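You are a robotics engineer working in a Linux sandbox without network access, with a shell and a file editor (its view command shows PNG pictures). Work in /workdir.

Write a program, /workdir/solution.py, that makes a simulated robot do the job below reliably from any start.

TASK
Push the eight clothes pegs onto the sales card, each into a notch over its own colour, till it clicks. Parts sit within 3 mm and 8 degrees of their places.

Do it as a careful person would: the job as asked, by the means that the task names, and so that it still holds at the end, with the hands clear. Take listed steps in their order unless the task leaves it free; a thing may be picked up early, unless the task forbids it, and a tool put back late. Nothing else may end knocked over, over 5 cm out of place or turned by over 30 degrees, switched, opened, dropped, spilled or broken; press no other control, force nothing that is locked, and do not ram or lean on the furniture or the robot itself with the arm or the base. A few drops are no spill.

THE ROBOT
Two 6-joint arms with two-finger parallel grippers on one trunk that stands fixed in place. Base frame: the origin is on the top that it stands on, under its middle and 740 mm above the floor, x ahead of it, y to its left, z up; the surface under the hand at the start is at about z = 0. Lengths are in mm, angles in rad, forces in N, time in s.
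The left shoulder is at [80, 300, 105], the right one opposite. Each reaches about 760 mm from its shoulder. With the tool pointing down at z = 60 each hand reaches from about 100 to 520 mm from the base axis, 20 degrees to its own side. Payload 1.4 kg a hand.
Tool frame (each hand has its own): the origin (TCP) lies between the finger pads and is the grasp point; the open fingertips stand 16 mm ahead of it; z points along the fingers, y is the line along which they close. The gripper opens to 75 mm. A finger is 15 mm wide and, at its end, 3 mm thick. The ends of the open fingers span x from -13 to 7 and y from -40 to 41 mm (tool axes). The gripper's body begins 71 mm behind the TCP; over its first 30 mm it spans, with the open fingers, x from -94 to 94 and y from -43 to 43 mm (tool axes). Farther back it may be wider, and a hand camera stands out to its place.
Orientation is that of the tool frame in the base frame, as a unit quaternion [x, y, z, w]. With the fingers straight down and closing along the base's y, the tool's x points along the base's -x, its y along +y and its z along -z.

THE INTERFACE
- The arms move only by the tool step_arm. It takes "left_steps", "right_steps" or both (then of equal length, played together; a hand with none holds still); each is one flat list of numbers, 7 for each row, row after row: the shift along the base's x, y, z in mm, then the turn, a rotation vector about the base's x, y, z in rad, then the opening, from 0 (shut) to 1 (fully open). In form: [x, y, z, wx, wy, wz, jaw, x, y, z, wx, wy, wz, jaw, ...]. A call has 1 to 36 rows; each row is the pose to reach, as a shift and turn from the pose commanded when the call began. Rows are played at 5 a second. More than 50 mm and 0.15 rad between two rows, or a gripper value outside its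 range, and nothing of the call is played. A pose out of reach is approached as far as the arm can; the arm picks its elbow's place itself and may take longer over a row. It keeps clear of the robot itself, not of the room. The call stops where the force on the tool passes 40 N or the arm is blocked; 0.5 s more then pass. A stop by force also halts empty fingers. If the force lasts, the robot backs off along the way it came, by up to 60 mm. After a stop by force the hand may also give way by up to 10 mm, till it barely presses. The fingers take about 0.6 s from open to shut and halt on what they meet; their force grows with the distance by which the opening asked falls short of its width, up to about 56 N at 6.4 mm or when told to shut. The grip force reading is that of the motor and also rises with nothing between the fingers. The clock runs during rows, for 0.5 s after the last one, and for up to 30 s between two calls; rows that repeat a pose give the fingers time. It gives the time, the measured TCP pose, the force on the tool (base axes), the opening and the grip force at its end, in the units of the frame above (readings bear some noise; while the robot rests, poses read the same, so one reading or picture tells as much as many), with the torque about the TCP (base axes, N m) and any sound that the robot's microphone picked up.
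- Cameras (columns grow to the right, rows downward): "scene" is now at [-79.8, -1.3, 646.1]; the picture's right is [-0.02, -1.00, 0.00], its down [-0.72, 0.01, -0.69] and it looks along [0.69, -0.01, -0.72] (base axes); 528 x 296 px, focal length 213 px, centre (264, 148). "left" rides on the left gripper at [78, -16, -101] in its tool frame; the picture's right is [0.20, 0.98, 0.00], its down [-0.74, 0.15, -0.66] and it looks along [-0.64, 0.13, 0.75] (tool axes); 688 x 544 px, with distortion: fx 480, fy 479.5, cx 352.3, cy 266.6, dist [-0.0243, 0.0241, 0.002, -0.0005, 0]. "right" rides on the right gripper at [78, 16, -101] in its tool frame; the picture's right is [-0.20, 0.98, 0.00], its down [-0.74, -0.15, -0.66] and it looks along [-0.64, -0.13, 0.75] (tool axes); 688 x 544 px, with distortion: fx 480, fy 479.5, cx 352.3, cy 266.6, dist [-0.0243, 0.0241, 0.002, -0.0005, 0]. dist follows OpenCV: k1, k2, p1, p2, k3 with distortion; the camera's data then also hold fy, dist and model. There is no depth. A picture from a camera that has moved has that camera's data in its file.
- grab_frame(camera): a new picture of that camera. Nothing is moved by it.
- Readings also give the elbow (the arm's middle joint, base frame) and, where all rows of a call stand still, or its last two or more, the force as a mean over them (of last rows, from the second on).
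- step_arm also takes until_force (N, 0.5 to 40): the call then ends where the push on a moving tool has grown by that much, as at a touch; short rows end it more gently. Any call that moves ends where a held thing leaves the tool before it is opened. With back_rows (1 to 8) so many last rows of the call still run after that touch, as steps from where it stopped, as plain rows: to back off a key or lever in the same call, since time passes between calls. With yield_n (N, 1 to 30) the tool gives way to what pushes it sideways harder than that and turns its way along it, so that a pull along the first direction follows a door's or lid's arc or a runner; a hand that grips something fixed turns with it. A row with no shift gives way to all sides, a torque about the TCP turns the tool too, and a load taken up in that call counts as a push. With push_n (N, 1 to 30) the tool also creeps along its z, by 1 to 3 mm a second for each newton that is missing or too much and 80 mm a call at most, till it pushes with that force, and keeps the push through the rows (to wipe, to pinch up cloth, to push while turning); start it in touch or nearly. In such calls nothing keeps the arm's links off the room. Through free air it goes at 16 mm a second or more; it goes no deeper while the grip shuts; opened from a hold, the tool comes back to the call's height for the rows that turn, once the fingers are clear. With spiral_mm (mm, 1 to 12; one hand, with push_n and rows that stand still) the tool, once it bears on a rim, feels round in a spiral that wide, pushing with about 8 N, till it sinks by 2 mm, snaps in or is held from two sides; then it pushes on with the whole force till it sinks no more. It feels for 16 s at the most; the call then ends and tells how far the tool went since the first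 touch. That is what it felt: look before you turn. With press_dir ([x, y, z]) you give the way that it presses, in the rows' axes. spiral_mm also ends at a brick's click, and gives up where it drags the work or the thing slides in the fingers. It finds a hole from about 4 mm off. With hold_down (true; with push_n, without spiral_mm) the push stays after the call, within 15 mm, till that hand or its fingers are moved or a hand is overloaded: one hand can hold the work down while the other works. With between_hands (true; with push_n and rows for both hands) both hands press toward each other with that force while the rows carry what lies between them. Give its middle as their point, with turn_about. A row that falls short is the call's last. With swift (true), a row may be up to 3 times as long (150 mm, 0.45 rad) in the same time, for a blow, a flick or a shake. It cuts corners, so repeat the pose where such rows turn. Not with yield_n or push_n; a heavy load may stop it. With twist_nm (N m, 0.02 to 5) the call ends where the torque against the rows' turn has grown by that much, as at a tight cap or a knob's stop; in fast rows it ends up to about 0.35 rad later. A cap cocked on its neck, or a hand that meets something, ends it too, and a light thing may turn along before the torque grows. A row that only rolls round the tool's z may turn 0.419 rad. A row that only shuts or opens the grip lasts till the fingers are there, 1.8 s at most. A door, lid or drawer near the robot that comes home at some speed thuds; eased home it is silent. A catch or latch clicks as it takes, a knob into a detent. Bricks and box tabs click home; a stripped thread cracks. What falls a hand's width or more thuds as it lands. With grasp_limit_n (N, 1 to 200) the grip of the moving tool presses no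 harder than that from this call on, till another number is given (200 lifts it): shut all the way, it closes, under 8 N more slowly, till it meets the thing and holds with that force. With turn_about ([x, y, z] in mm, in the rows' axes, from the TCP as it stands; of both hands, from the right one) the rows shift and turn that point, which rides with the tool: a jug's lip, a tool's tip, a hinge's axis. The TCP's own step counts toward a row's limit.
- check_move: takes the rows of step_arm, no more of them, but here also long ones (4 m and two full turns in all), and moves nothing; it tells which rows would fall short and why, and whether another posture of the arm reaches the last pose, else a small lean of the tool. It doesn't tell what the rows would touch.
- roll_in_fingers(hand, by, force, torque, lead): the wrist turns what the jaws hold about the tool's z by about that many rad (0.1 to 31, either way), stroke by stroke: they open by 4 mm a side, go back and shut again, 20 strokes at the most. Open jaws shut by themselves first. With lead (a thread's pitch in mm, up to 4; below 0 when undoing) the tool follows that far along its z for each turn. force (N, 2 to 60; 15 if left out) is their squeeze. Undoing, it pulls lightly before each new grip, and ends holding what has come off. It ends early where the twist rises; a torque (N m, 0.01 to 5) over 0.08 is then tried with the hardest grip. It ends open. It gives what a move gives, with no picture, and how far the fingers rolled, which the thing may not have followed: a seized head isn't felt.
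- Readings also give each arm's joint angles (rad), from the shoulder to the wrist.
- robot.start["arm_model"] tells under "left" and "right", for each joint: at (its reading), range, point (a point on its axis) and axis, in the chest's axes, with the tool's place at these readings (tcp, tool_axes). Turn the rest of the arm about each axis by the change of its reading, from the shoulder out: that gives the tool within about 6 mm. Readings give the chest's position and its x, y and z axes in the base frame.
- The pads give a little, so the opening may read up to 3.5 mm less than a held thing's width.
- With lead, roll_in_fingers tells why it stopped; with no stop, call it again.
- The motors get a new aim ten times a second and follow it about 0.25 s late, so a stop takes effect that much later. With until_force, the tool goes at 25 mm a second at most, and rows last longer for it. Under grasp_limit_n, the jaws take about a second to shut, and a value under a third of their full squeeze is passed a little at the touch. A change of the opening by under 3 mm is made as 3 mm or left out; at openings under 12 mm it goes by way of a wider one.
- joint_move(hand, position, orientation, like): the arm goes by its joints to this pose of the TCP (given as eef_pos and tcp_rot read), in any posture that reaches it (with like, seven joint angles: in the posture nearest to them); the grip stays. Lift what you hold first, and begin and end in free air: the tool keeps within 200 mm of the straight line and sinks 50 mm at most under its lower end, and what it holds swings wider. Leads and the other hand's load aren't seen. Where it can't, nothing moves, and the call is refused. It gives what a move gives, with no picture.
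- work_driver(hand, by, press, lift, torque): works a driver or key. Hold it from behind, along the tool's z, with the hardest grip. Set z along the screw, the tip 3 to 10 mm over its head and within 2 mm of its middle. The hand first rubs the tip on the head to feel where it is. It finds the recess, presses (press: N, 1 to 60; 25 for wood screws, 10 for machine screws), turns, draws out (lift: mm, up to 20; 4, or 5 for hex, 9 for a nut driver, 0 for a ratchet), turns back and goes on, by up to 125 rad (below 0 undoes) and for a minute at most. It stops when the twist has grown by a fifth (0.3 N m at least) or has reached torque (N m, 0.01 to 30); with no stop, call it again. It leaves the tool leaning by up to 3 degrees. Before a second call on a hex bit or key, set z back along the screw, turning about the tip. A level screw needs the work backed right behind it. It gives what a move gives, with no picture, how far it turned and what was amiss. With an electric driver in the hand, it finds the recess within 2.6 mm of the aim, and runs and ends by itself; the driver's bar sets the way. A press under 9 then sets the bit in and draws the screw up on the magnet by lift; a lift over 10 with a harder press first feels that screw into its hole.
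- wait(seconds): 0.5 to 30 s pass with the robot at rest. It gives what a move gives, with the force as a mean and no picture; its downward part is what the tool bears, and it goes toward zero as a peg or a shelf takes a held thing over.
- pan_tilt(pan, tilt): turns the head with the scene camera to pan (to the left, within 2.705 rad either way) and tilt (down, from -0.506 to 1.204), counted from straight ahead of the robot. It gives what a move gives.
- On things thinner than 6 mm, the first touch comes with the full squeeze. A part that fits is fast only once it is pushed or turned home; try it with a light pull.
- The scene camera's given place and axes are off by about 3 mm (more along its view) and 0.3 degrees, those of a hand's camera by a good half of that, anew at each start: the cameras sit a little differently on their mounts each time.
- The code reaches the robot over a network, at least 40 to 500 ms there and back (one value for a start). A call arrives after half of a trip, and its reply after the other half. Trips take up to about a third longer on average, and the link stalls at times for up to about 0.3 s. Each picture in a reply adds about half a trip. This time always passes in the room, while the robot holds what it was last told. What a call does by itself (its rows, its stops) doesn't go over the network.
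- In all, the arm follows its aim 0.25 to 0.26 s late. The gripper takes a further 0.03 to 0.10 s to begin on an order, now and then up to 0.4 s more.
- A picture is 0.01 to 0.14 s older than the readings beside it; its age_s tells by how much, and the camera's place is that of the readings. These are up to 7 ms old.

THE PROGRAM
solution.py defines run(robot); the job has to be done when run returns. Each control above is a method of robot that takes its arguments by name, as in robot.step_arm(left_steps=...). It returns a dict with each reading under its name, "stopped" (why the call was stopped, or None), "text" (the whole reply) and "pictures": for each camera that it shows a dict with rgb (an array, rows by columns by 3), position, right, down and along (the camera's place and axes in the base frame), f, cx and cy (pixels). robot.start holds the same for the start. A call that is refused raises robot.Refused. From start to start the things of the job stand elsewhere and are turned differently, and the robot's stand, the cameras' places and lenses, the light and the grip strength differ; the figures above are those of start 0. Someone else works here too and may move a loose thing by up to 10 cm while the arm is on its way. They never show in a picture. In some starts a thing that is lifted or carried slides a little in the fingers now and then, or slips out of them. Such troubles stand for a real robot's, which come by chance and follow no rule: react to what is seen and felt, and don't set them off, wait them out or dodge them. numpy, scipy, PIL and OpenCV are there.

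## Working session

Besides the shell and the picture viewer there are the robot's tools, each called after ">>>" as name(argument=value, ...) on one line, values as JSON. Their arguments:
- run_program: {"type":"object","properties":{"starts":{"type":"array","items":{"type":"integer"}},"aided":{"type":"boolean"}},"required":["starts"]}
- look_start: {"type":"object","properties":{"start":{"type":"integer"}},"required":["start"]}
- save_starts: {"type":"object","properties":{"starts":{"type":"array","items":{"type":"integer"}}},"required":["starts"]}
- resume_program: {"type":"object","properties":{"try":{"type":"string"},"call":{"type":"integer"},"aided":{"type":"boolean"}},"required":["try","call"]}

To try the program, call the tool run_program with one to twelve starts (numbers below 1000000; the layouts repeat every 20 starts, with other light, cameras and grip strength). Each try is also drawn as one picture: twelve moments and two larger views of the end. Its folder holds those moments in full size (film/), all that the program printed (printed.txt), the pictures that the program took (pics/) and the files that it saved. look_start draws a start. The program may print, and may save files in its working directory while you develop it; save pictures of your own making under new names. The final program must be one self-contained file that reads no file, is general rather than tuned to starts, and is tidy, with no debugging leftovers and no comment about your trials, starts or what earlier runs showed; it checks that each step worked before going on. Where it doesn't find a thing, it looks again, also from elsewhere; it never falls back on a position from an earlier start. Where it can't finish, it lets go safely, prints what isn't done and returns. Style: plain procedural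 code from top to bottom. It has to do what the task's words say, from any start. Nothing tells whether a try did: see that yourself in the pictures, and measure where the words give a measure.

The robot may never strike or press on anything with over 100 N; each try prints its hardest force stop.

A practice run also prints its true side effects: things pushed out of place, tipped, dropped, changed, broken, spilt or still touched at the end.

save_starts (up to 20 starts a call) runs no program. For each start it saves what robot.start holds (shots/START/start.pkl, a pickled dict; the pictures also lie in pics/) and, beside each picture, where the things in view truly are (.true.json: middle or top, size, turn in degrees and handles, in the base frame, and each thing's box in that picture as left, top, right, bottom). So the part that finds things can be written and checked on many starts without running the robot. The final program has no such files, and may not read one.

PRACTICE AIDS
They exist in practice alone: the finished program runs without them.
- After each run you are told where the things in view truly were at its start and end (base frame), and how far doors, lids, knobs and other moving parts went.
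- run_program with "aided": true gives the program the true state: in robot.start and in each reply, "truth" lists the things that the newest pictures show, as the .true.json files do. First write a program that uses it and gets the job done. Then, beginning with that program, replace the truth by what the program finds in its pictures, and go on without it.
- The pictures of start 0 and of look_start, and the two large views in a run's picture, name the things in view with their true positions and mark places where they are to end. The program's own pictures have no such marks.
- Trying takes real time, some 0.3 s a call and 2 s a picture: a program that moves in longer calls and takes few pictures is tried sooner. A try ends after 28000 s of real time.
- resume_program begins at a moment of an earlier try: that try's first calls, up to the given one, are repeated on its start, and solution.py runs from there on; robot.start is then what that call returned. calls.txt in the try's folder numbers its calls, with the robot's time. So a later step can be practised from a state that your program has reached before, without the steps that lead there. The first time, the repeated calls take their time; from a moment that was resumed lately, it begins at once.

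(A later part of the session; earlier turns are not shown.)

```bash
cd /workdir; cat /tmp/last.py; python3 /tmp/last.py 034 600020 611041 622062 633083 644104 655125 666146 677167 688188 699209 710230 721251; for d in runs/034_*; do echo $d; cat $d/printed.txt; done; sed -n 335,520p solution.py
```

```text
import glob, cv2, numpy as np, sys
ims=[]
for s in sys.argv[2:]:
    f=sorted(glob.glob(f'/workdir/runs/{sys.argv[1]}_start{s}/ov_*.jpg'))
    if f:
        n=f[-1].split('ov_')[1][:3]
    p=sorted([x for x in glob.glob(f'/workdir/runs/{sys.argv[1]}_start{s}/pics/*.png')+glob.glob(f'/workdir/runs/{sys.argv[1]}_start{s}/pics/*.jpg') if 'scene' not in x])[-1]
    im=cv2.imread(p)[::-1,::-1]
    im=cv2.resize(im,(430,340),interpolation=cv2.INTER_AREA); im=np.ascontiguousarray(im)
    cv2.putText(im,s,(5,25),0,0.8,(0,255,255),2); ims.append(im)
while len(ims)%3: ims.append(np.zeros_like(ims[0]))
cv2.imwrite('/tmp/g.png',np.vstack([np.hstack(ims[i:i+3]) for i in range(0,len(ims),3)]))
runs/034_start600020
All eight pegs have clicked home.
runs/034_start611041
All eight pegs have clicked home.
runs/034_start622062
All eight pegs have clicked home.
runs/034_start633083
All eight pegs have clicked home.
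runs/034_start644104
All eight pegs have clicked home.
runs/034_start655125
All eight pegs have clicked home.
runs/034_start666146
All eight pegs have clicked home.
runs/034_start677167
All eight pegs have clicked home.
runs/034_start688188
All eight pegs have clicked home.
runs/034_start699209
All eight pegs have clicked home.
runs/034_start710230
All eight pegs have clicked home.
runs/034_start721251
All eight pegs have clicked home.
        for index in range(1, count):
            part = parts == index
            rim = cv2.dilate(np.uint8(part), np.ones((13, 13), np.uint8)).astype(bool) & ~part
            spots.append({"colour": colour, "middle": points[part].mean(0), "area": 4.0 * part.sum(),
                          "points": points[part], "on_paper": (labels[rim] == WHITE).mean()})
    return spots


def find_card(picture):
    """The card is a row of eight colour patches at the notches' spacing."""
    spots = [s for s in colour_spots(picture, (PATCH_LOW + NOTCH_Z) / 2) if s["area"] > 100]
    best, card = 4.0, None
    for first, last in itertools.permutations(spots, 2):
        line = first["middle"] - last["middle"]
        if line[1] < 0 or abs(np.linalg.norm(line) - 2 * NOTCH_Y[0]) > 10:
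            continue
        line /= np.linalg.norm(line)
        places = (first["middle"] + last["middle"]) / 2 + NOTCH_Y[:, None] * line
        row = [min(spots, key=lambda s: np.linalg.norm(s["middle"] - place)) for place in places]
        middles = np.array([s["middle"] for s in row])
        miss = np.linalg.norm(middles - places, axis=1).mean()
        if miss < best and np.mean([s["on_paper"] for s in row]) > 0.1:
            line = NOTCH_Y @ middles
            axes = turn(UP * np.arctan2(-line[0], line[1]))
            best = miss
            card = {"pose": pose(middles.mean(0) * [1, 1, 0] + axes[:, 0], axes),
                    "colours": [s["colour"] for s in row], "cov": None}
    return card


def find_pegs(picture, card, least_area):
    """Pegs that stand in the racks, largest first: coloured spots beside the card that aren't printed on paper."""
    pegs = []
    for spot in sorted(colour_spots(picture, (RACK_Z + POCKET_Z + PEG_LENGTH) / 2 + 4), key=lambda s: -s["area"]):
        behind, along, _ = apply(np.linalg.inv(card["pose"]), spot["middle"])
        beside_card = CARD_HALF_LENGTH + 20 < abs(along) < 450 and behind < 100
        if least_area < spot["area"] < 2500 and spot["on_paper"] < 0.12 and beside_card:
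            foot = np.r_[spot["middle"][:2], POCKET_Z]
            pegs.append({"colour": spot["colour"], "pose": pose(foot, card["pose"][:3, :3]),
                         "cov": spread((0.7, 0.7, 2), (4, 3, 0.3)), "floor": RACK_Z})
    return pegs


# ---------------------------------------------------------------- the view from a hand

def patch_edges(card):
    """Points on the borders of the patches: place, direction along, direction outward, colour."""
    rows = []
    for y, colour in zip(NOTCH_Y, card["colours"]):
        for sign, z in ((-1, PATCH_LOW), (1, NOTCH_Z)):
            for height in np.linspace(PATCH_LOW + 2, NOTCH_Z - 2, 12):
                rows.append((-1, y + sign * PATCH_WIDTH / 2, height, 0, 0, 1, 0, sign, 0, colour))
            for offset in np.linspace(-9, 9, 8):
                rows.append((-1, y + offset, z, 0, 1, 0, 0, 0, sign, colour))
    return np.array(rows)


def peg_ring():
    """The corners of a peg's profile, in order round it."""
    x, z = np.r_[PEG_PROFILE, PEG_PROFILE[::-1] * [-1, 1]].T
    return np.c_[x, np.zeros(len(x)), z]


def facing(eye):
    """The level directions out of, and along, the face of a peg that is turned to eye (in the peg's frame)."""
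    axis = int(abs(eye[1]) > abs(eye[0]))
    return np.eye(3)[axis] * np.sign(eye[axis]), np.eye(3)[1 - axis]


def peg_edges(peg, eye):
    """Points on a peg's outline as seen from eye (in its own frame), in the form of patch_edges."""
    corners, across = peg_ring(), np.array([0.0, 1, 0])
    sides = np.roll(corners, -1, 0) - corners
    lengths = np.linalg.norm(sides, axis=1)
    sides = sides / lengths[:, None]
    normals = np.cross(across, sides)
    faces_eye = ((eye - corners) * normals).sum(1) > 0
    rows = []
    for i, corner in enumerate(corners):
        for sign in (-1, 1):
            if faces_eye[i] != (sign * eye[1] > PEG_HALF_THICKNESS) and i < len(corners) - 1:
                count = max(2, int(lengths[i] / 2))
                for share in (np.arange(count) + 0.5) / count:
                    place = corner + sides[i] * lengths[i] * share + sign * PEG_HALF_THICKNESS * across
                    rows.append((*place, *sides[i], *(normals[i] + sign * across), peg["colour"]))
        if faces_eye[i] != faces_eye[i - 1]:
            for y in np.linspace(-4.5, 4.5, 8):
                rows.append((*(corner + y * across), *across, *(normals[i] + normals[i - 1]), peg["colour"]))
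    rows = [row for row in rows if peg["pose"][2, 3] + row[2] > peg.get("floor", -np.inf) + 2]
    # Shadow or gloss may take the colour off the head's top, so that it ends at a nearer edge.
    front, along = facing(eye)
    tops = PEG_PROFILE[-2:] if front[0] else [(PEG_HALF_THICKNESS, PEG_LENGTH)]
    for (out, z), offset in itertools.product(tops, np.linspace(-3.5, 3.5, 5)):
        rows.append((*(out * front + z * UP + offset * along), *along, *UP, peg["colour"]))
    if peg.get("floor") == RACK_Z:
        rim = front * POCKET_HALF_SIZE + (RACK_Z - POCKET_Z) * UP
        rows += [(*(rim + offset * along), *along, *-UP, peg["colour"]) for offset in np.linspace(-4, 4, 10)]
    return np.array(rows)


def body_corners(thing):
    if "corners" in thing:
        return thing["corners"]
    if "colours" in thing:
        return np.array(list(itertools.product((-1, 1), (-CARD_HALF_LENGTH, CARD_HALF_LENGTH), (HOLDER_Z, TEETH_Z))))
    return np.r_[peg_ring() + [0, PEG_HALF_THICKNESS, 0], peg_ring() - [0, PEG_HALF_THICKNESS, 0]]


def fingers(arm, tool):
    """The two fingers as wedges, for what they hide."""
    inner = grip_width(arm) / 2
    sections = ((FINGER_TIP, (-5, 5), 4), (-60, (-28, 22), 26))
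    return [{"pose": tool, "corners": np.array([(x, side * (inner + y), z) for z, xs, thickness in sections
                                                for x in xs for y in (0.7, thickness)])} for side in (-1, 1)]


def hidden_by(thing, eye, points):
    """Which points lie behind the hull of this thing, seen from eye."""
    planes = ConvexHull(apply(thing["pose"], body_corners(thing))).equations
    outside = planes[:, :3] @ eye + planes[:, 3] - 0.7
    closing = (points - eye) @ planes[:, :3].T + 1e-9
    crossing = -outside / closing
    enter = np.where(closing < 0, crossing, 0).max(1)
    leave = np.where(closing > 0, crossing, 1).min(1)
    return enter < np.minimum(leave, 1)


def outline(picture, camera, thing, others):
    """The edge points of a thing that this picture can show, with their pixels and outward normals."""
    eye, frame = camera[:3, 3], thing["pose"]
    is_card = "colours" in thing
    rows = patch_edges(thing) if is_card else peg_edges(thing, apply(np.linalg.inv(frame), eye))
    points = apply(frame, rows[:, :3])
    pixels = project(picture, camera, points)
    along = project(picture, camera, apply(frame, rows[:, :3] + 0.1 * rows[:, 3:6])) - pixels
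    outward = project(picture, camera, apply(frame, rows[:, :3] + 0.1 * rows[:, 6:9])) - pixels
    normals = along[:, ::-1] * [1, -1] / (np.linalg.norm(along, axis=1)[:, None] + 1e-9)
    normals *= np.sign((normals * outward).sum(1))[:, None]
    shown = (points - eye) @ camera[:3, 2] > 30
    for other in others:
        if other is not thing:
            shown &= ~hidden_by(other, eye, points)
    return {"points": points[shown], "pixels": pixels[shown], "normals": normals[shown],
            "colours": rows[shown, 9].astype(int), "on_white": is_card}


def measure_edges(picture, edges, reach):
    """How far along its normal each edge point's colour really ends (pixels), and where that was found.

    Also gives where it could be found at all: not off the picture, nor against the same colour.
    """
    pixels, normals = edges["pixels"][:, None], edges["normals"][:, None]
    steps = np.arange(-reach - 3, reach + 4.0)
    labels = lookup(picture["labels"], pixels + steps[:, None] * normals)
    inside = labels == edges["colours"][:, None]
    beyond = labels == WHITE if edges["on_white"] else ~inside
    ends = (inside[:, :-5] & inside[:, 1:-4] & inside[:, 2:-3] & ~inside[:, 3:-2]
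            & (beyond[:, 4:-1] | beyond[:, 5:]) & (labels[:, 5:] != OUTSIDE))
    places = steps[2:-3] + 0.5
    offsets = places[np.where(ends, np.abs(places), np.inf).argmin(1)]
    for _ in range(2):
        strip = sample(picture, pixels + (offsets[:, None] + np.arange(-3.5, 4, 0.5))[..., None] * normals)
        inner, outer = strip[:, :3].mean(1), strip[:, -3:].mean(1)
        contrast = ((inner - outer) ** 2).sum(1) + 1e-6
        share = ((strip[:, 2:-2] - outer[:, None]) * (inner - outer)[:, None]).sum(2) / contrast[:, None]
        offsets = offsets + (share.clip(-0.1, 1.1).sum(1) - 5.5) * 0.5
    return offsets, ends.any(1) & (contrast > 25 ** 2), ~inside.all(1) & (labels != OUTSIDE).all(1)


def agreement(picture, camera, edges, points):
    """For each candidate set of edge points, how many have their colour inside and not outside.

    Points off the picture count half, so that a candidate gains nothing by coming into view.
    """
    pixels = project(picture, camera, points)
    inner = lookup(picture["labels"], pixels - 5 * edges["normals"])
    outer = lookup(picture["labels"], pixels + 5 * edges["normals"])
    beyond = outer == WHITE if edges["on_white"] else outer != edges["colours"]
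    return np.where((inner == OUTSIDE) | (outer == OUTSIDE), 0.5, (inner == edges["colours"]) & beyond).sum(-1)


def best_shift(picture, camera, things, others, reach):
    """The shift of these things, up to reach mm, with which they cover their colours best."""
    across = np.arange(-reach, reach + 0.1, 2.0)
    grid = np.array(np.meshgrid(across, across, np.linspace(-reach, reach, 5) * 0.7)).reshape(3, -1).T
    shifts, score = grid @ camera[:3, :3].T, -3.0 * (grid ** 2).sum(1) / reach ** 2
```

View /tmp/g.png

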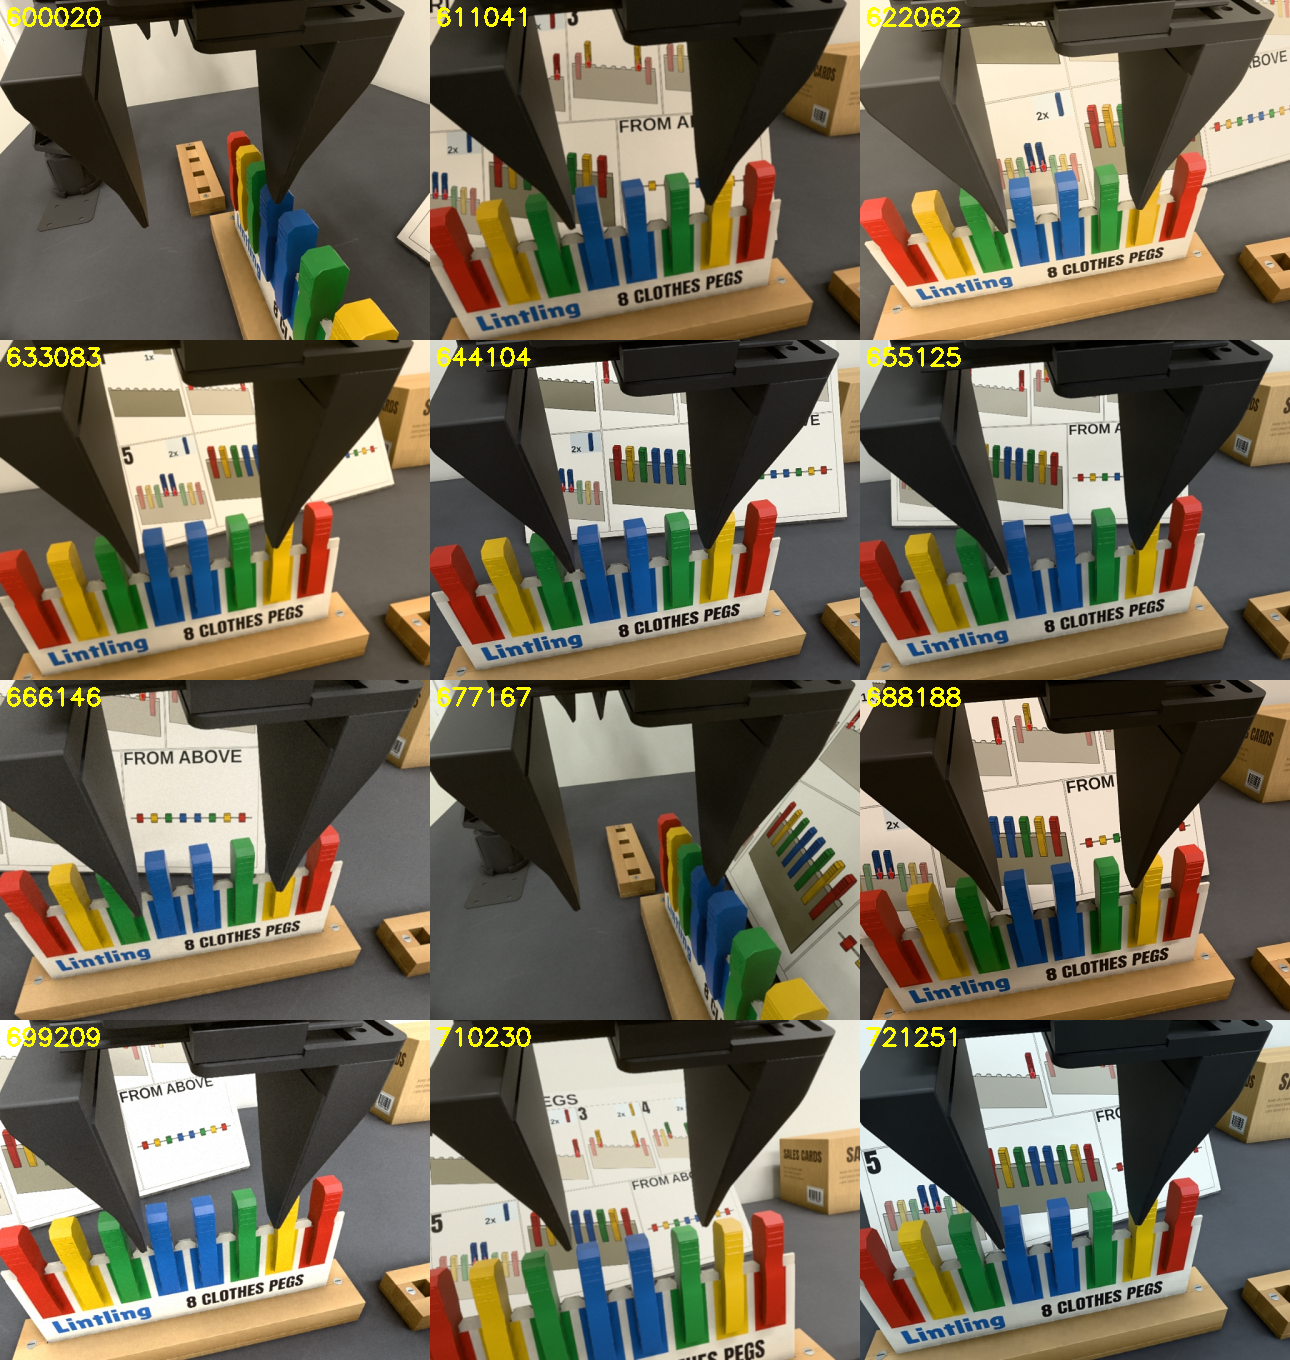

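```bash
cd /workdir; sed -n 520,685p solution.py
```

```text
    shifts, score = grid @ camera[:3, :3].T, -3.0 * (grid ** 2).sum(1) / reach ** 2
    for thing in things:
        edges = outline(picture, camera, thing, others)
        edges = {key: value if key == "on_white" else value[::2] for key, value in edges.items()}
        score = score + agreement(picture, camera, edges, edges["points"] + shifts[:, None])
    return shifts[score.argmax()]


def fit(picture, tool, tool_cov, mount, things, others):
    """Fit the tool's pose and those of the things (where they have a covariance) to the picture.

    The things' poses are changed in place, and each gets "seen": how many of its edge points fit,
    and how many were in view. Gives the change of the tool's pose and its covariance.
    """
    loose = [thing for thing in things if thing["cov"] is not None]
    column = {id(thing): 6 + 6 * i for i, thing in enumerate(loose)}
    before = [thing.get("expected", thing["pose"]) for thing in loose]
    prior = np.linalg.inv(block_diag(tool_cov, *[thing["cov"] for thing in loose]))
    state = np.concatenate([picture.pop("guess", np.zeros(6))]
                           + [difference(thing["pose"], old) for thing, old in zip(loose, before)])
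    for reach in (14, 12, 9, 6, 4, 3, 3, 3):
        hand = nudged(tool, state[:6])
        camera = hand @ mount
        normal_matrix, gradient = prior.copy(), -prior @ state
        for thing in things:
            edges = outline(picture, camera, thing, others)
            thing["seen"] = (0, 0)
            if not len(edges["points"]):
                continue
            offsets, found, in_view = measure_edges(picture, edges, reach)
            thing["seen"] = (int((found & (np.abs(offsets) < 1.5)).sum()), int(in_view.sum()))
            moved = project(picture, camera, edges["points"][:, None] + 0.1 * np.eye(3)) - edges["pixels"][:, None]
            slope = (moved * edges["normals"][:, None]).sum(2) / 0.1
            rows = np.zeros((len(slope), len(state)))
            rows[:, :6] = -np.c_[np.cross(edges["points"] - hand[:3, 3], slope), slope]
            if id(thing) in column:
                first = column[id(thing)]
                rows[:, first:first + 6] = np.c_[np.cross(edges["points"] - thing["pose"][:3, 3], slope), slope]
            noise = 0.6 if edges["on_white"] else 1.5
            weights = found / (1 + (offsets / (reach / 4)) ** 2) / noise ** 2
            normal_matrix += rows.T @ (rows * weights[:, None])
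            gradient += rows.T @ (offsets * weights)
        state = state + np.linalg.solve(normal_matrix, gradient)
        for thing, old in zip(loose, before):
            thing["pose"] = nudged(old, state[column[id(thing)]:column[id(thing)] + 6])
    return state[:6], np.linalg.inv(normal_matrix)[:6, :6]


def fits_well(thing):
    fitting, in_view = thing["seen"]
    return fitting >= 16 and fitting >= 0.45 * in_view


def look(picture, arm, things, scene, reach):
    """Fit these things in a picture from the hand; where they fit, learn from it where the hand truly is."""
    tool, basis = true_pose(arm), error_basis(arm, joint_angles(arm))
    mount = np.linalg.inv(read_pose(arm)) @ picture["pose"]
    arm["error_cov"][6:12, 6:12] += spread(0.25, 0.7)
    cov = basis @ arm["error_cov"] @ basis.T
    picture["guess"] = np.r_[0, 0, 0, -best_shift(picture, tool @ mount, things, scene, reach)]
    hand = nudged(tool, picture["guess"])
    in_hand = fingers(arm, hand) + ([dict(arm["held"], pose=hand @ arm["held"]["pose"])] if arm["held"] else [])
    before = [thing["pose"] for thing in things]
    change, cov_after = fit(picture, tool, cov, mount, things, scene + in_hand)
    if not any(fits_well(thing) for thing in things):
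        for thing, old in zip(things, before):
            thing["pose"] = old
        return False
    gain = arm["error_cov"] @ basis.T @ np.linalg.inv(cov)
    arm["error"] = arm["error"] + gain @ change
    arm["error_cov"] += gain @ (cov_after - cov) @ gain.T
    return True


def in_the_open(arm, scene):
    """Whether the held peg's lower half shows clearly: nothing is before it, and nothing of its colour behind."""
    tool, colour, card = true_pose(arm), arm["held"]["colour"], scene[0]
    eye = apply(tool, arm["camera"])
    points = apply(tool @ arm["held"]["pose"], np.array(list(itertools.product((-9, 0, 9), (-8, 0, 8), (-20, 0, 25)))))
    patch = np.array(list(itertools.product((-1, 1), (-PATCH_WIDTH / 2, PATCH_WIDTH / 2), (PATCH_LOW, NOTCH_Z))))
    alike = [peg for peg in scene[1:] if peg["colour"] == colour]
    alike += [{"pose": card["pose"], "corners": patch + [0, y, 0]}
              for y, printed in zip(NOTCH_Y, card["colours"]) if printed == colour]
    return not (any(hidden_by(thing, eye, points).any() for thing in scene)
                or any(hidden_by(thing, eye, eye + 5 * (points - eye)).any() for thing in alike))


def slide_of(picture, mount, held):
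    """How far the held peg's colour runs on below where its foot is thought to be."""
    front, along = facing(apply(np.linalg.inv(held["pose"]), mount[:3, 3]))
    foot = front * [PEG_PROFILE[0, 0], PEG_HALF_THICKNESS, 0] + np.outer((-3.5, -2.5, 2.5, 3.5), along)
    depths = np.arange(0, 30, 0.5)
    pixels = project(picture, mount, apply(held["pose"], foot - depths[:, None, None] * UP))
    return depths[np.argmin((lookup(picture["labels"], pixels) == held["colour"]).sum(1) > 1)]


def check_held(picture, arm, scene):
    """Fit the held peg anew where it shows clearly, since it may slide or turn between the pads."""
    if not in_the_open(arm, scene):
        return
    held, hand = arm["held"], np.eye(4)
    mount = np.linalg.inv(read_pose(arm)) @ picture["pose"]
    slide = slide_of(picture, mount, held)
    if slide > 6:
        held["pose"] = held["expected"] = held["pose"] @ pose(-slide * UP)
        held["slid"] += slide
    grip = held["expected"]
    turning = np.r_[0, 1, 0, np.cross([0, 1, 0], grip[:3, 3])] * np.radians(1)
    sliding = np.r_[0, 0, 0, grip[:3, 2]]
    peg = dict(held, cov=spread((1, 0.1, 1), (1, 1.5, 1)) + 3 ** 2 * np.outer(turning, turning)
               + np.outer(sliding, sliding))
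    fit(picture, hand, spread(1e-3, 1e-3), mount, [peg], fingers(arm, hand))
    if fits_well(peg):
        held["pose"] = peg["pose"]


# ---------------------------------------------------------------- planning

def on_card(card, x, y, z):
    """The pose of an upright peg with its foot at this point of the card's frame."""
    return card["pose"] @ pose([x, y, z])


def closes_across(grip):
    """Whether the fingers close on the peg's flat sides; else they close on its front and back."""
    return abs(grip[1, 1]) > 0.7


def clearance(grip):
    """How far the hand has to rise from this grip for its fingertips to be clear of the pegs' heads."""
    return PEG_LENGTH + 14 + FINGER_TIP - grip[2, 3]


def carry_path(card, peg, notch, grip):
    """The peg's way: out of its pocket, along behind the other pegs, and round the card's end to face its notch."""
    x, y, _ = apply(np.linalg.inv(card["pose"]), peg["pose"][:3, 3])
    z, end = POCKET_Z + clearance(grip), np.sign(y) * CARD_HALF_LENGTH
    corners = [(x + 26, y, z), (x + 26, 1.4 * end, z), (LANE_X, 1.1 * end, z + 15), (LANE_X, NOTCH_Y[notch], HOVER_Z)]
    return [shifted(peg["pose"], clearance(grip) * UP)] + [on_card(card, *corner) for corner in corners]


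def best_grip(arm, card, peg, notch):
    """The grip that takes this peg to this notch most freely: (score, the tool's pose in the peg's frame).

    Each kind of grip has a cost, a lean and a heading. The hand is turned to close on
    the peg's front and back only on its own side of the card, where its camera then stays off the card.
    A peg or a grip that has failed once costs more.
    """
    own_side = arm["side"] * (peg["pose"][1, 3] - card["pose"][1, 3]) > 0
    headings = {0: 0, -90 * arm["side"]: 0.03} if own_side else {0: 0.04}
    kinds = [(cost + 0.0002 * (lean - 17) ** 2, lean, heading)
             for heading, cost in headings.items() for lean in range(2, 35, 4)]
    best = (-1.0, None)
    for cost, lean, heading in sorted(kinds):
        grip = pose(GRIP_POINT, tool_axes(lean, heading))
        for change in (difference(failed, peg["pose"] @ grip) for failed in arm["failed_picks"]):
            if np.linalg.norm(change[3:]) < 20:
                cost += 0.08 if np.linalg.norm(change[:3]) < 0.1 else 0.04
        way = [peg["pose"], *carry_path(card, peg, notch, grip)]
        way = [place @ grip for place in way + [on_card(card, 0, NOTCH_Y[notch], z) for z in (HOVER_Z, SEAT_Z)]]
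        room = min(0.16, shoulder_gap(arm, way) / 200)
        for tool in way[::-1]:
            if room > 0 and room - cost > best[0]:
                room = min(room, solve_joints(arm, tool)[1])
        if room > 0 and room - cost > best[0]:
            best = (room - cost, grip)
```

>>> run_program(starts=[732272,743293,754314,765335,776356,787377,798398,809419,820442,831469,842490,853507])

```text
start 732272: the program ran to its end; ended at 611 s after 344 calls; force stops 0; side effects: none; picture: runs/035_start732272/film.png
truly, at the start (base frame, mm): clothes peg middle [290.0, 184.0, 42.0], turned -90.0 degrees; clothes peg middle [290.0, -242.0, 42.0], turned -90.0 degrees; clothes peg middle [290.0, 268.0, 42.0], turned -90.0 degrees; clothes peg middle [290.0, -368.0, 42.0], turned -90.0 degrees; clothes peg middle [290.0, 226.0, 42.0], turned -90.0 degrees; clothes peg middle [290.0, 142.0, 42.0], turned -90.0 degrees; clothes peg middle [290.0, -326.0, 42.0], turned -90.0 degrees; clothes peg middle [290.0, -284.0, 42.0], turned -90.0 degrees; sales card middle [310.0, -50.0, 55.0], turned -90.0 degrees; leaflet middle [604.0, -47.0, 133.0], turned -94.0 degrees; sales card carton middle [680.0, -570.0, 70.0], turned -93.0 degrees
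truly, at the end (base frame, mm): clothes peg middle [312.0, 44.0, 97.0], turned -91.0 degrees; clothes peg middle [312.0, 17.0, 97.0], turned -90.0 degrees; clothes peg middle [312.0, -9.0, 97.0], turned -91.0 degrees; clothes peg middle [312.0, -64.0, 97.0], turned -89.0 degrees; clothes peg middle [312.0, -37.0, 98.0], turned -92.0 degrees; clothes peg middle [312.0, -91.0, 98.0], turned -90.0 degrees; clothes peg middle [312.0, -118.0, 97.0], turned -90.0 degrees; clothes peg middle [312.0, -145.0, 97.0], turned -90.0 degrees
All eight pegs have clicked home.

start 743293: the program ran to its end; ended at 430 s after 324 calls; force stops 0; side effects: none; picture: runs/035_start743293/film.png
truly, at the start (base frame, mm): clothes peg middle [290.0, 184.0, 42.0], turned -90.0 degrees; clothes peg middle [290.0, -242.0, 42.0], turned -90.0 degrees; clothes peg middle [290.0, 268.0, 42.0], turned -90.0 degrees; clothes peg middle [290.0, -368.0, 42.0], turned -90.0 degrees; clothes peg middle [290.0, 226.0, 42.0], turned -90.0 degrees; clothes peg middle [290.0, 142.0, 42.0], turned -90.0 degrees; clothes peg middle [290.0, -326.0, 42.0], turned -90.0 degrees; clothes peg middle [290.0, -284.0, 42.0], turned -90.0 degrees; sales card middle [310.0, -50.0, 55.0], turned -90.0 degrees; leaflet middle [540.0, 43.0, 133.0], turned -101.0 degrees; sales card carton middle [680.0, -570.0, 70.0], turned -93.0 degrees
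truly, at the end (base frame, mm): clothes peg middle [310.0, 45.0, 97.0], turned -89.0 degrees; clothes peg middle [310.0, 18.0, 97.0], turned -88.0 degrees; clothes peg middle [310.0, -9.0, 97.0], turned -90.0 degrees; clothes peg middle [310.0, -63.0, 97.0], turned -88.0 degrees; clothes peg middle [310.0, -36.0, 97.0], turned -91.0 degrees; clothes peg middle [310.0, -90.0, 97.0], turned -90.0 degrees; clothes peg middle [311.0, -118.0, 97.0], turned -88.0 degrees; clothes peg middle [311.0, -144.0, 97.0], turned -90.0 degrees
All eight pegs have clicked home.

start 754314: the program ran to its end; ended at 484 s after 328 calls; force stops 0; side effects: none; picture: runs/035_start754314/film.png
truly, at the start (base frame, mm): clothes peg middle [240.0, 134.0, 42.0], turned -90.0 degrees; clothes peg middle [240.0, -292.0, 42.0], turned -90.0 degrees; clothes peg middle [240.0, 218.0, 42.0], turned -90.0 degrees; clothes peg middle [240.0, 176.0, 42.0], turned -90.0 degrees; clothes peg middle [240.0, 92.0, 42.0], turned -90.0 degrees; clothes peg middle [240.0, -334.0, 42.0], turned -90.0 degrees; leaflet middle [515.0, -131.0, 133.0], turned -93.0 degrees; sales card middle [260.0, -100.0, 55.0], turned -90.0 degrees; sales card carton middle [630.0, -620.0, 70.0], turned -93.0 degrees
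truly, at the end (base frame, mm): clothes peg middle [260.0, -5.0, 97.0], turned -90.0 degrees; clothes peg middle [260.0, -32.0, 97.0], turned -91.0 degrees; clothes peg middle [260.0, -60.0, 97.0], turned -90.0 degrees; clothes peg middle [260.0, -113.0, 97.0], turned -88.0 degrees; clothes peg middle [260.0, -87.0, 97.0], turned -89.0 degrees; clothes peg middle [260.0, -141.0, 97.0], turned -89.0 degrees; clothes peg middle [260.0, -168.0, 97.0], turned -90.0 degrees; clothes peg middle [260.0, -194.0, 97.0], turned -89.0 degrees; sales card carton middle [630.0, -620.0, 70.0], turned -93.0 degrees
All eight pegs have clicked home.

start 765335: the program ran to its end; ended at 524 s after 343 calls; force stops 1, the hardest at 42 N; side effects: none; picture: runs/035_start765335/film.png
truly, at the start (base frame, mm): clothes peg middle [290.0, 134.0, 42.0], turned -90.0 degrees; clothes peg middle [290.0, -292.0, 42.0], turned -90.0 degrees; clothes peg middle [290.0, 218.0, 42.0], turned -90.0 degrees; clothes peg middle [290.0, 176.0, 42.0], turned -90.0 degrees; clothes peg middle [290.0, 92.0, 42.0], turned -90.0 degrees; clothes peg middle [290.0, -376.0, 42.0], turned -90.0 degrees; clothes peg middle [290.0, -334.0, 42.0], turned -90.0 degrees; leaflet middle [567.0, -169.0, 133.0], turned -109.0 degrees; sales card middle [310.0, -100.0, 55.0], turned -90.0 degrees; sales card carton middle [680.0, -620.0, 70.0], turned -93.0 degrees
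truly, at the end (base frame, mm): clothes peg middle [308.0, -6.0, 97.0], turned -90.0 degrees; clothes peg middle [308.0, -168.0, 97.0], turned -89.0 degrees; clothes peg middle [308.0, -59.0, 97.0], turned -89.0 degrees; clothes peg middle [308.0, -114.0, 97.0], turned -88.0 degrees; clothes peg middle [308.0, -86.0, 97.0], turned -89.0 degrees; clothes peg middle [308.0, -140.0, 97.0], turned -90.0 degrees; clothes peg middle [308.0, -33.0, 97.0], turned -89.0 degrees; clothes peg middle [308.0, -195.0, 97.0], turned -90.0 degrees
All eight pegs have clicked home.

start 776356: the program ran to its end; ended at 430 s after 310 calls; force stops 0; side effects: none; picture: runs/035_start776356/film.png
truly, at the start (base frame, mm): clothes peg middle [240.0, 284.0, 42.0], turned -90.0 degrees; clothes peg middle [240.0, -142.0, 42.0], turned -90.0 degrees; clothes peg middle [240.0, 368.0, 42.0], turned -90.0 degrees; clothes peg middle [240.0, -268.0, 42.0], turned -90.0 degrees; clothes peg middle [240.0, 326.0, 42.0], turned -90.0 degrees; clothes peg middle [240.0, 242.0, 42.0], turned -90.0 degrees; clothes peg middle [240.0, -226.0, 42.0], turned -90.0 degrees; clothes peg middle [240.0, -184.0, 42.0], turned -90.0 degrees; leaflet middle [514.0, 58.0, 133.0], turned -91.0 degrees; sales card middle [260.0, 50.0, 55.0], turned -90.0 degrees; sales card carton middle [630.0, -470.0, 70.0], turned -93.0 degrees
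truly, at the end (base frame, mm): clothes peg middle [262.0, 146.0, 98.0], turned -90.0 degrees; clothes peg middle [262.0, -17.0, 97.0], turned -89.0 degrees; clothes peg middle [262.0, 92.0, 97.0], turned -90.0 degrees; clothes peg middle [263.0, 37.0, 97.0], turned -89.0 degrees; clothes peg middle [262.0, 65.0, 97.0], turned -90.0 degrees; clothes peg middle [262.0, 11.0, 97.0], turned -90.0 degrees; clothes peg middle [262.0, 119.0, 97.0], turned -91.0 degrees; clothes peg middle [262.0, -44.0, 97.0], turned -90.0 degrees; sales card carton middle [630.0, -470.0, 70.0], turned -93.0 degrees
All eight pegs have clicked home.

start 787377: the program ran to its end; ended at 479 s after 319 calls; force stops 0; side effects: none; picture: runs/035_start787377/film.png
truly, at the start (base frame, mm): clothes peg middle [290.0, 134.0, 42.0], turned -90.0 degrees; clothes peg middle [290.0, -292.0, 42.0], turned -90.0 degrees; clothes peg middle [290.0, 218.0, 42.0], turned -90.0 degrees; clothes peg middle [290.0, 176.0, 42.0], turned -90.0 degrees; clothes peg middle [290.0, 92.0, 42.0], turned -90.0 degrees; clothes peg middle [290.0, -376.0, 42.0], turned -90.0 degrees; clothes peg middle [290.0, -334.0, 42.0], turned -90.0 degrees; leaflet middle [542.0, -151.0, 133.0], turned -95.0 degrees; sales card middle [310.0, -100.0, 55.0], turned -90.0 degrees; sales card carton middle [680.0, -620.0, 70.0], turned -93.0 degrees
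truly, at the end (base frame, mm): clothes peg middle [310.0, -5.0, 97.0], turned -90.0 degrees; clothes peg middle [310.0, -167.0, 97.0], turned -89.0 degrees; clothes peg middle [310.0, -60.0, 98.0], turned -91.0 degrees; clothes peg middle [310.0, -114.0, 97.0], turned -88.0 degrees; clothes peg middle [310.0, -87.0, 97.0], turned -90.0 degrees; clothes peg middle [310.0, -141.0, 97.0], turned -90.0 degrees; clothes peg middle [310.0, -33.0, 97.0], turned -89.0 degrees; clothes peg middle [310.0, -194.0, 97.0], turned -90.0 degrees
All eight pegs have clicked home.

start 798398: the program ran to its end; ended at 631 s after 334 calls; force stops 0; side effects: none; picture: runs/035_start798398/film.png
truly, at the start (base frame, mm): clothes peg middle [240.0, 134.0, 42.0], turned -90.0 degrees; clothes peg middle [240.0, -292.0, 42.0], turned -90.0 degrees; clothes peg middle [240.0, 218.0, 42.0], turned -90.0 degrees; clothes peg middle [240.0, 176.0, 42.0], turned -90.0 degrees; clothes peg middle [240.0, 92.0, 42.0], turned -90.0 degrees; clothes peg middle [240.0, -334.0, 42.0], turned -90.0 degrees; sales card middle [260.0, -100.0, 55.0], turned -90.0 degrees; leaflet middle [498.0, -44.0, 133.0], turned -80.0 degrees; sales card carton middle [630.0, -620.0, 70.0], turned -93.0 degrees
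truly, at the end (base frame, mm): clothes peg middle [260.0, -7.0, 97.0], turned -90.0 degrees; clothes peg middle [260.0, -33.0, 98.0], turned -90.0 degrees; clothes peg middle [260.0, -59.0, 97.0], turned -91.0 degrees; clothes peg middle [260.0, -114.0, 97.0], turned -88.0 degrees; clothes peg middle [260.0, -86.0, 97.0], turned -90.0 degrees; clothes peg middle [260.0, -142.0, 97.0], turned -89.0 degrees; clothes peg middle [260.0, -169.0, 97.0], turned -89.0 degrees; clothes peg middle [260.0, -194.0, 97.0], turned -90.0 degrees; sales card carton middle [630.0, -620.0, 70.0], turned -93.0 degrees
All eight pegs have clicked home.

start 809419: the program ran to its end; ended at 519 s after 337 calls; force stops 0; side effects: none; picture: runs/035_start809419/film.png
truly, at the start (base frame, mm): clothes peg middle [290.0, 184.0, 42.0], turned -90.0 degrees; clothes peg middle [290.0, -242.0, 42.0], turned -90.0 degrees; clothes peg middle [290.0, 268.0, 42.0], turned -90.0 degrees; clothes peg middle [290.0, -368.0, 42.0], turned -90.0 degrees; clothes peg middle [290.0, 226.0, 42.0], turned -90.0 degrees; clothes peg middle [290.0, 142.0, 42.0], turned -90.0 degrees; clothes peg middle [290.0, -326.0, 42.0], turned -90.0 degrees; clothes peg middle [290.0, -284.0, 42.0], turned -90.0 degrees; sales card middle [310.0, -50.0, 55.0], turned -90.0 degrees; leaflet middle [618.0, -54.0, 133.0], turned -104.0 degrees; sales card carton middle [680.0, -570.0, 70.0], turned -93.0 degrees
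truly, at the end (base frame, mm): clothes peg middle [308.0, 45.0, 97.0], turned -90.0 degrees; clothes peg middle [308.0, 17.0, 97.0], turned -89.0 degrees; clothes peg middle [308.0, -9.0, 97.0], turned -91.0 degrees; clothes peg middle [308.0, -64.0, 97.0], turned -90.0 degrees; clothes peg middle [308.0, -36.0, 97.0], turned -92.0 degrees; clothes peg middle [308.0, -90.0, 97.0], turned -90.0 degrees; clothes peg middle [308.0, -118.0, 97.0], turned -89.0 degrees; clothes peg middle [308.0, -145.0, 97.0], turned -90.0 degrees
All eight pegs have clicked home.

start 820442: the program ran to its end; ended at 531 s after 335 calls; force stops 0; side effects: none; picture: runs/035_start820442/film.png
truly, at the start (base frame, mm): clothes peg middle [190.0, 134.0, 42.0], turned -90.0 degrees; clothes peg middle [190.0, -292.0, 42.0], turned -90.0 degrees; clothes peg middle [190.0, 218.0, 42.0], turned -90.0 degrees; clothes peg middle [190.0, 176.0, 42.0], turned -90.0 degrees; clothes peg middle [190.0, 92.0, 42.0], turned -90.0 degrees; clothes peg middle [190.0, -376.0, 42.0], turned -90.0 degrees; clothes peg middle [190.0, -334.0, 42.0], turned -90.0 degrees; leaflet middle [403.0, -240.0, 133.0], turned -81.0 degrees; sales card middle [210.0, -100.0, 55.0], turned -90.0 degrees; sales card carton middle [580.0, -620.0, 70.0], turned -93.0 degrees
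truly, at the end (base frame, mm): clothes peg middle [208.0, -195.0, 97.0], turned -89.0 degrees; clothes peg middle [208.0, -169.0, 98.0], turned -90.0 degrees; clothes peg middle [208.0, -59.0, 97.0], turned -91.0 degrees; clothes peg middle [208.0, -87.0, 97.0], turned -90.0 degrees; clothes peg middle [208.0, -114.0, 97.0], turned -90.0 degrees; clothes peg middle [208.0, -141.0, 97.0], turned -90.0 degrees; clothes peg middle [208.0, -33.0, 97.0], turned -89.0 degrees; clothes peg middle [208.0, -5.0, 97.0], turned -90.0 degrees; leaflet middle [403.0, -240.0, 133.0], turned -81.0 degrees; sales card carton middle [580.0, -620.0, 70.0], turned -93.0 degrees
All eight pegs have clicked home.

start 831469: the program ran to its end; ended at 440 s after 321 calls; force stops 0; side effects: none; picture: runs/035_start831469/film.png
truly, at the start (base frame, mm): clothes peg middle [190.0, 134.0, 42.0], turned -90.0 degrees; clothes peg middle [190.0, -292.0, 42.0], turned -90.0 degrees; clothes peg middle [190.0, 218.0, 42.0], turned -90.0 degrees; clothes peg middle [190.0, 176.0, 42.0], turned -90.0 degrees; clothes peg middle [190.0, 92.0, 42.0], turned -90.0 degrees; clothes peg middle [190.0, -376.0, 42.0], turned -90.0 degrees; clothes peg middle [190.0, -334.0, 42.0], turned -90.0 degrees; leaflet middle [492.0, 7.0, 133.0], turned -78.0 degrees; sales card carton middle [580.0, -620.0, 70.0], turned -93.0 degrees; sales card middle [210.0, -100.0, 55.0], turned -90.0 degrees
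truly, at the end (base frame, mm): clothes peg middle [210.0, -6.0, 97.0], turned -90.0 degrees; clothes peg middle [210.0, -168.0, 97.0], turned -90.0 degrees; clothes peg middle [210.0, -59.0, 97.0], turned -91.0 degrees; clothes peg middle [210.0, -113.0, 97.0], turned -89.0 degrees; clothes peg middle [210.0, -86.0, 97.0], turned -91.0 degrees; clothes peg middle [210.0, -140.0, 97.0], turned -91.0 degrees; clothes peg middle [210.0, -33.0, 97.0], turned -90.0 degrees; clothes peg middle [210.0, -195.0, 97.0], turned -91.0 degrees; sales card carton middle [580.0, -620.0, 70.0], turned -93.0 degrees
All eight pegs have clicked home.

start 842490: the program ran to its end; ended at 518 s after 334 calls; force stops 0; side effects: none; picture: runs/035_start842490/film.png
truly, at the start (base frame, mm): clothes peg middle [290.0, 84.0, 42.0], turned -90.0 degrees; clothes peg middle [290.0, -342.0, 42.0], turned -90.0 degrees; clothes peg middle [290.0, 168.0, 42.0], turned -90.0 degrees; clothes peg middle [290.0, 126.0, 42.0], turned -90.0 degrees; clothes peg middle [290.0, 42.0, 42.0], turned -90.0 degrees; clothes peg middle [290.0, -384.0, 42.0], turned -90.0 degrees; sales card middle [310.0, -150.0, 55.0], turned -90.0 degrees; leaflet middle [588.0, -141.0, 133.0], turned -82.0 degrees
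truly, at the end (base frame, mm): clothes peg middle [308.0, -56.0, 97.0], turned -90.0 degrees; clothes peg middle [308.0, -83.0, 97.0], turned -89.0 degrees; clothes peg middle [308.0, -111.0, 98.0], turned -90.0 degrees; clothes peg middle [308.0, -137.0, 97.0], turned -89.0 degrees; clothes peg middle [308.0, -164.0, 97.0], turned -89.0 degrees; clothes peg middle [308.0, -190.0, 97.0], turned -90.0 degrees; clothes peg middle [308.0, -218.0, 97.0], turned -89.0 degrees; clothes peg middle [308.0, -245.0, 98.0], turned -90.0 degrees; sales card middle [309.0, -150.0, 55.0], turned -90.0 degrees
All eight pegs have clicked home.

start 853507: the program ran to its end; ended at 492 s after 308 calls; force stops 0; side effects: none; picture: runs/035_start853507/film.png
truly, at the start (base frame, mm): clothes peg middle [240.0, 234.0, 42.0], turned -90.0 degrees; clothes peg middle [240.0, -192.0, 42.0], turned -90.0 degrees; clothes peg middle [240.0, 318.0, 42.0], turned -90.0 degrees; clothes peg middle [240.0, -318.0, 42.0], turned -90.0 degrees; clothes peg middle [240.0, 276.0, 42.0], turned -90.0 degrees; clothes peg middle [240.0, 192.0, 42.0], turned -90.0 degrees; clothes peg middle [240.0, -276.0, 42.0], turned -90.0 degrees; clothes peg middle [240.0, -234.0, 42.0], turned -90.0 degrees; leaflet middle [436.0, 58.0, 133.0], turned -99.0 degrees; sales card middle [260.0, 0.0, 55.0], turned -90.0 degrees; sales card carton middle [630.0, -520.0, 70.0], turned -93.0 degrees
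truly, at the end (base frame, mm): clothes peg middle [262.0, 95.0, 97.0], turned -90.0 degrees; clothes peg middle [262.0, -68.0, 97.0], turned -90.0 degrees; clothes peg middle [262.0, 41.0, 97.0], turned -90.0 degrees; clothes peg middle [263.0, -13.0, 97.0], turned -90.0 degrees; clothes peg middle [262.0, 14.0, 97.0], turned -90.0 degrees; clothes peg middle [262.0, -40.0, 97.0], turned -90.0 degrees; clothes peg middle [262.0, 68.0, 97.0], turned -90.0 degrees; clothes peg middle [262.0, -95.0, 97.0], turned -90.0 degrees; sales card carton middle [630.0, -520.0, 70.0], turned -93.0 degrees
All eight pegs have clicked home.
```

```bash
cd /workdir; python3 /tmp/last.py 035 732272 743293 754314 765335 776356 787377 798398 809419 820442 831469 842490 853507; for d in runs/035_*; do echo -n "$d: "; cat $d/printed.txt; done; ls runs/035_start765335; grep -n -i -B3 -A3 "stop" runs/035_start765335/calls.txt | cut -c1-260 | head -40; head -5 runs/035_start765335/calls.txt | cut -c1-260
```

```text
runs/035_start732272: All eight pegs have clicked home.
runs/035_start743293: All eight pegs have clicked home.
runs/035_start754314: All eight pegs have clicked home.
runs/035_start765335: All eight pegs have clicked home.
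runs/035_start776356: All eight pegs have clicked home.
runs/035_start787377: All eight pegs have clicked home.
runs/035_start798398: All eight pegs have clicked home.
runs/035_start809419: All eight pegs have clicked home.
runs/035_start820442: All eight pegs have clicked home.
runs/035_start831469: All eight pegs have clicked home.
runs/035_start842490: All eight pegs have clicked home.
runs/035_start853507: All eight pegs have clicked home.
calls.txt
film
film.png
pics
printed.txt
solution.py
1 1.4 s step_arm
2 3.0 s step_arm
3 7.0 s step_arm
4 11.1 s step_arm
5 12.5 s pan_tilt
```

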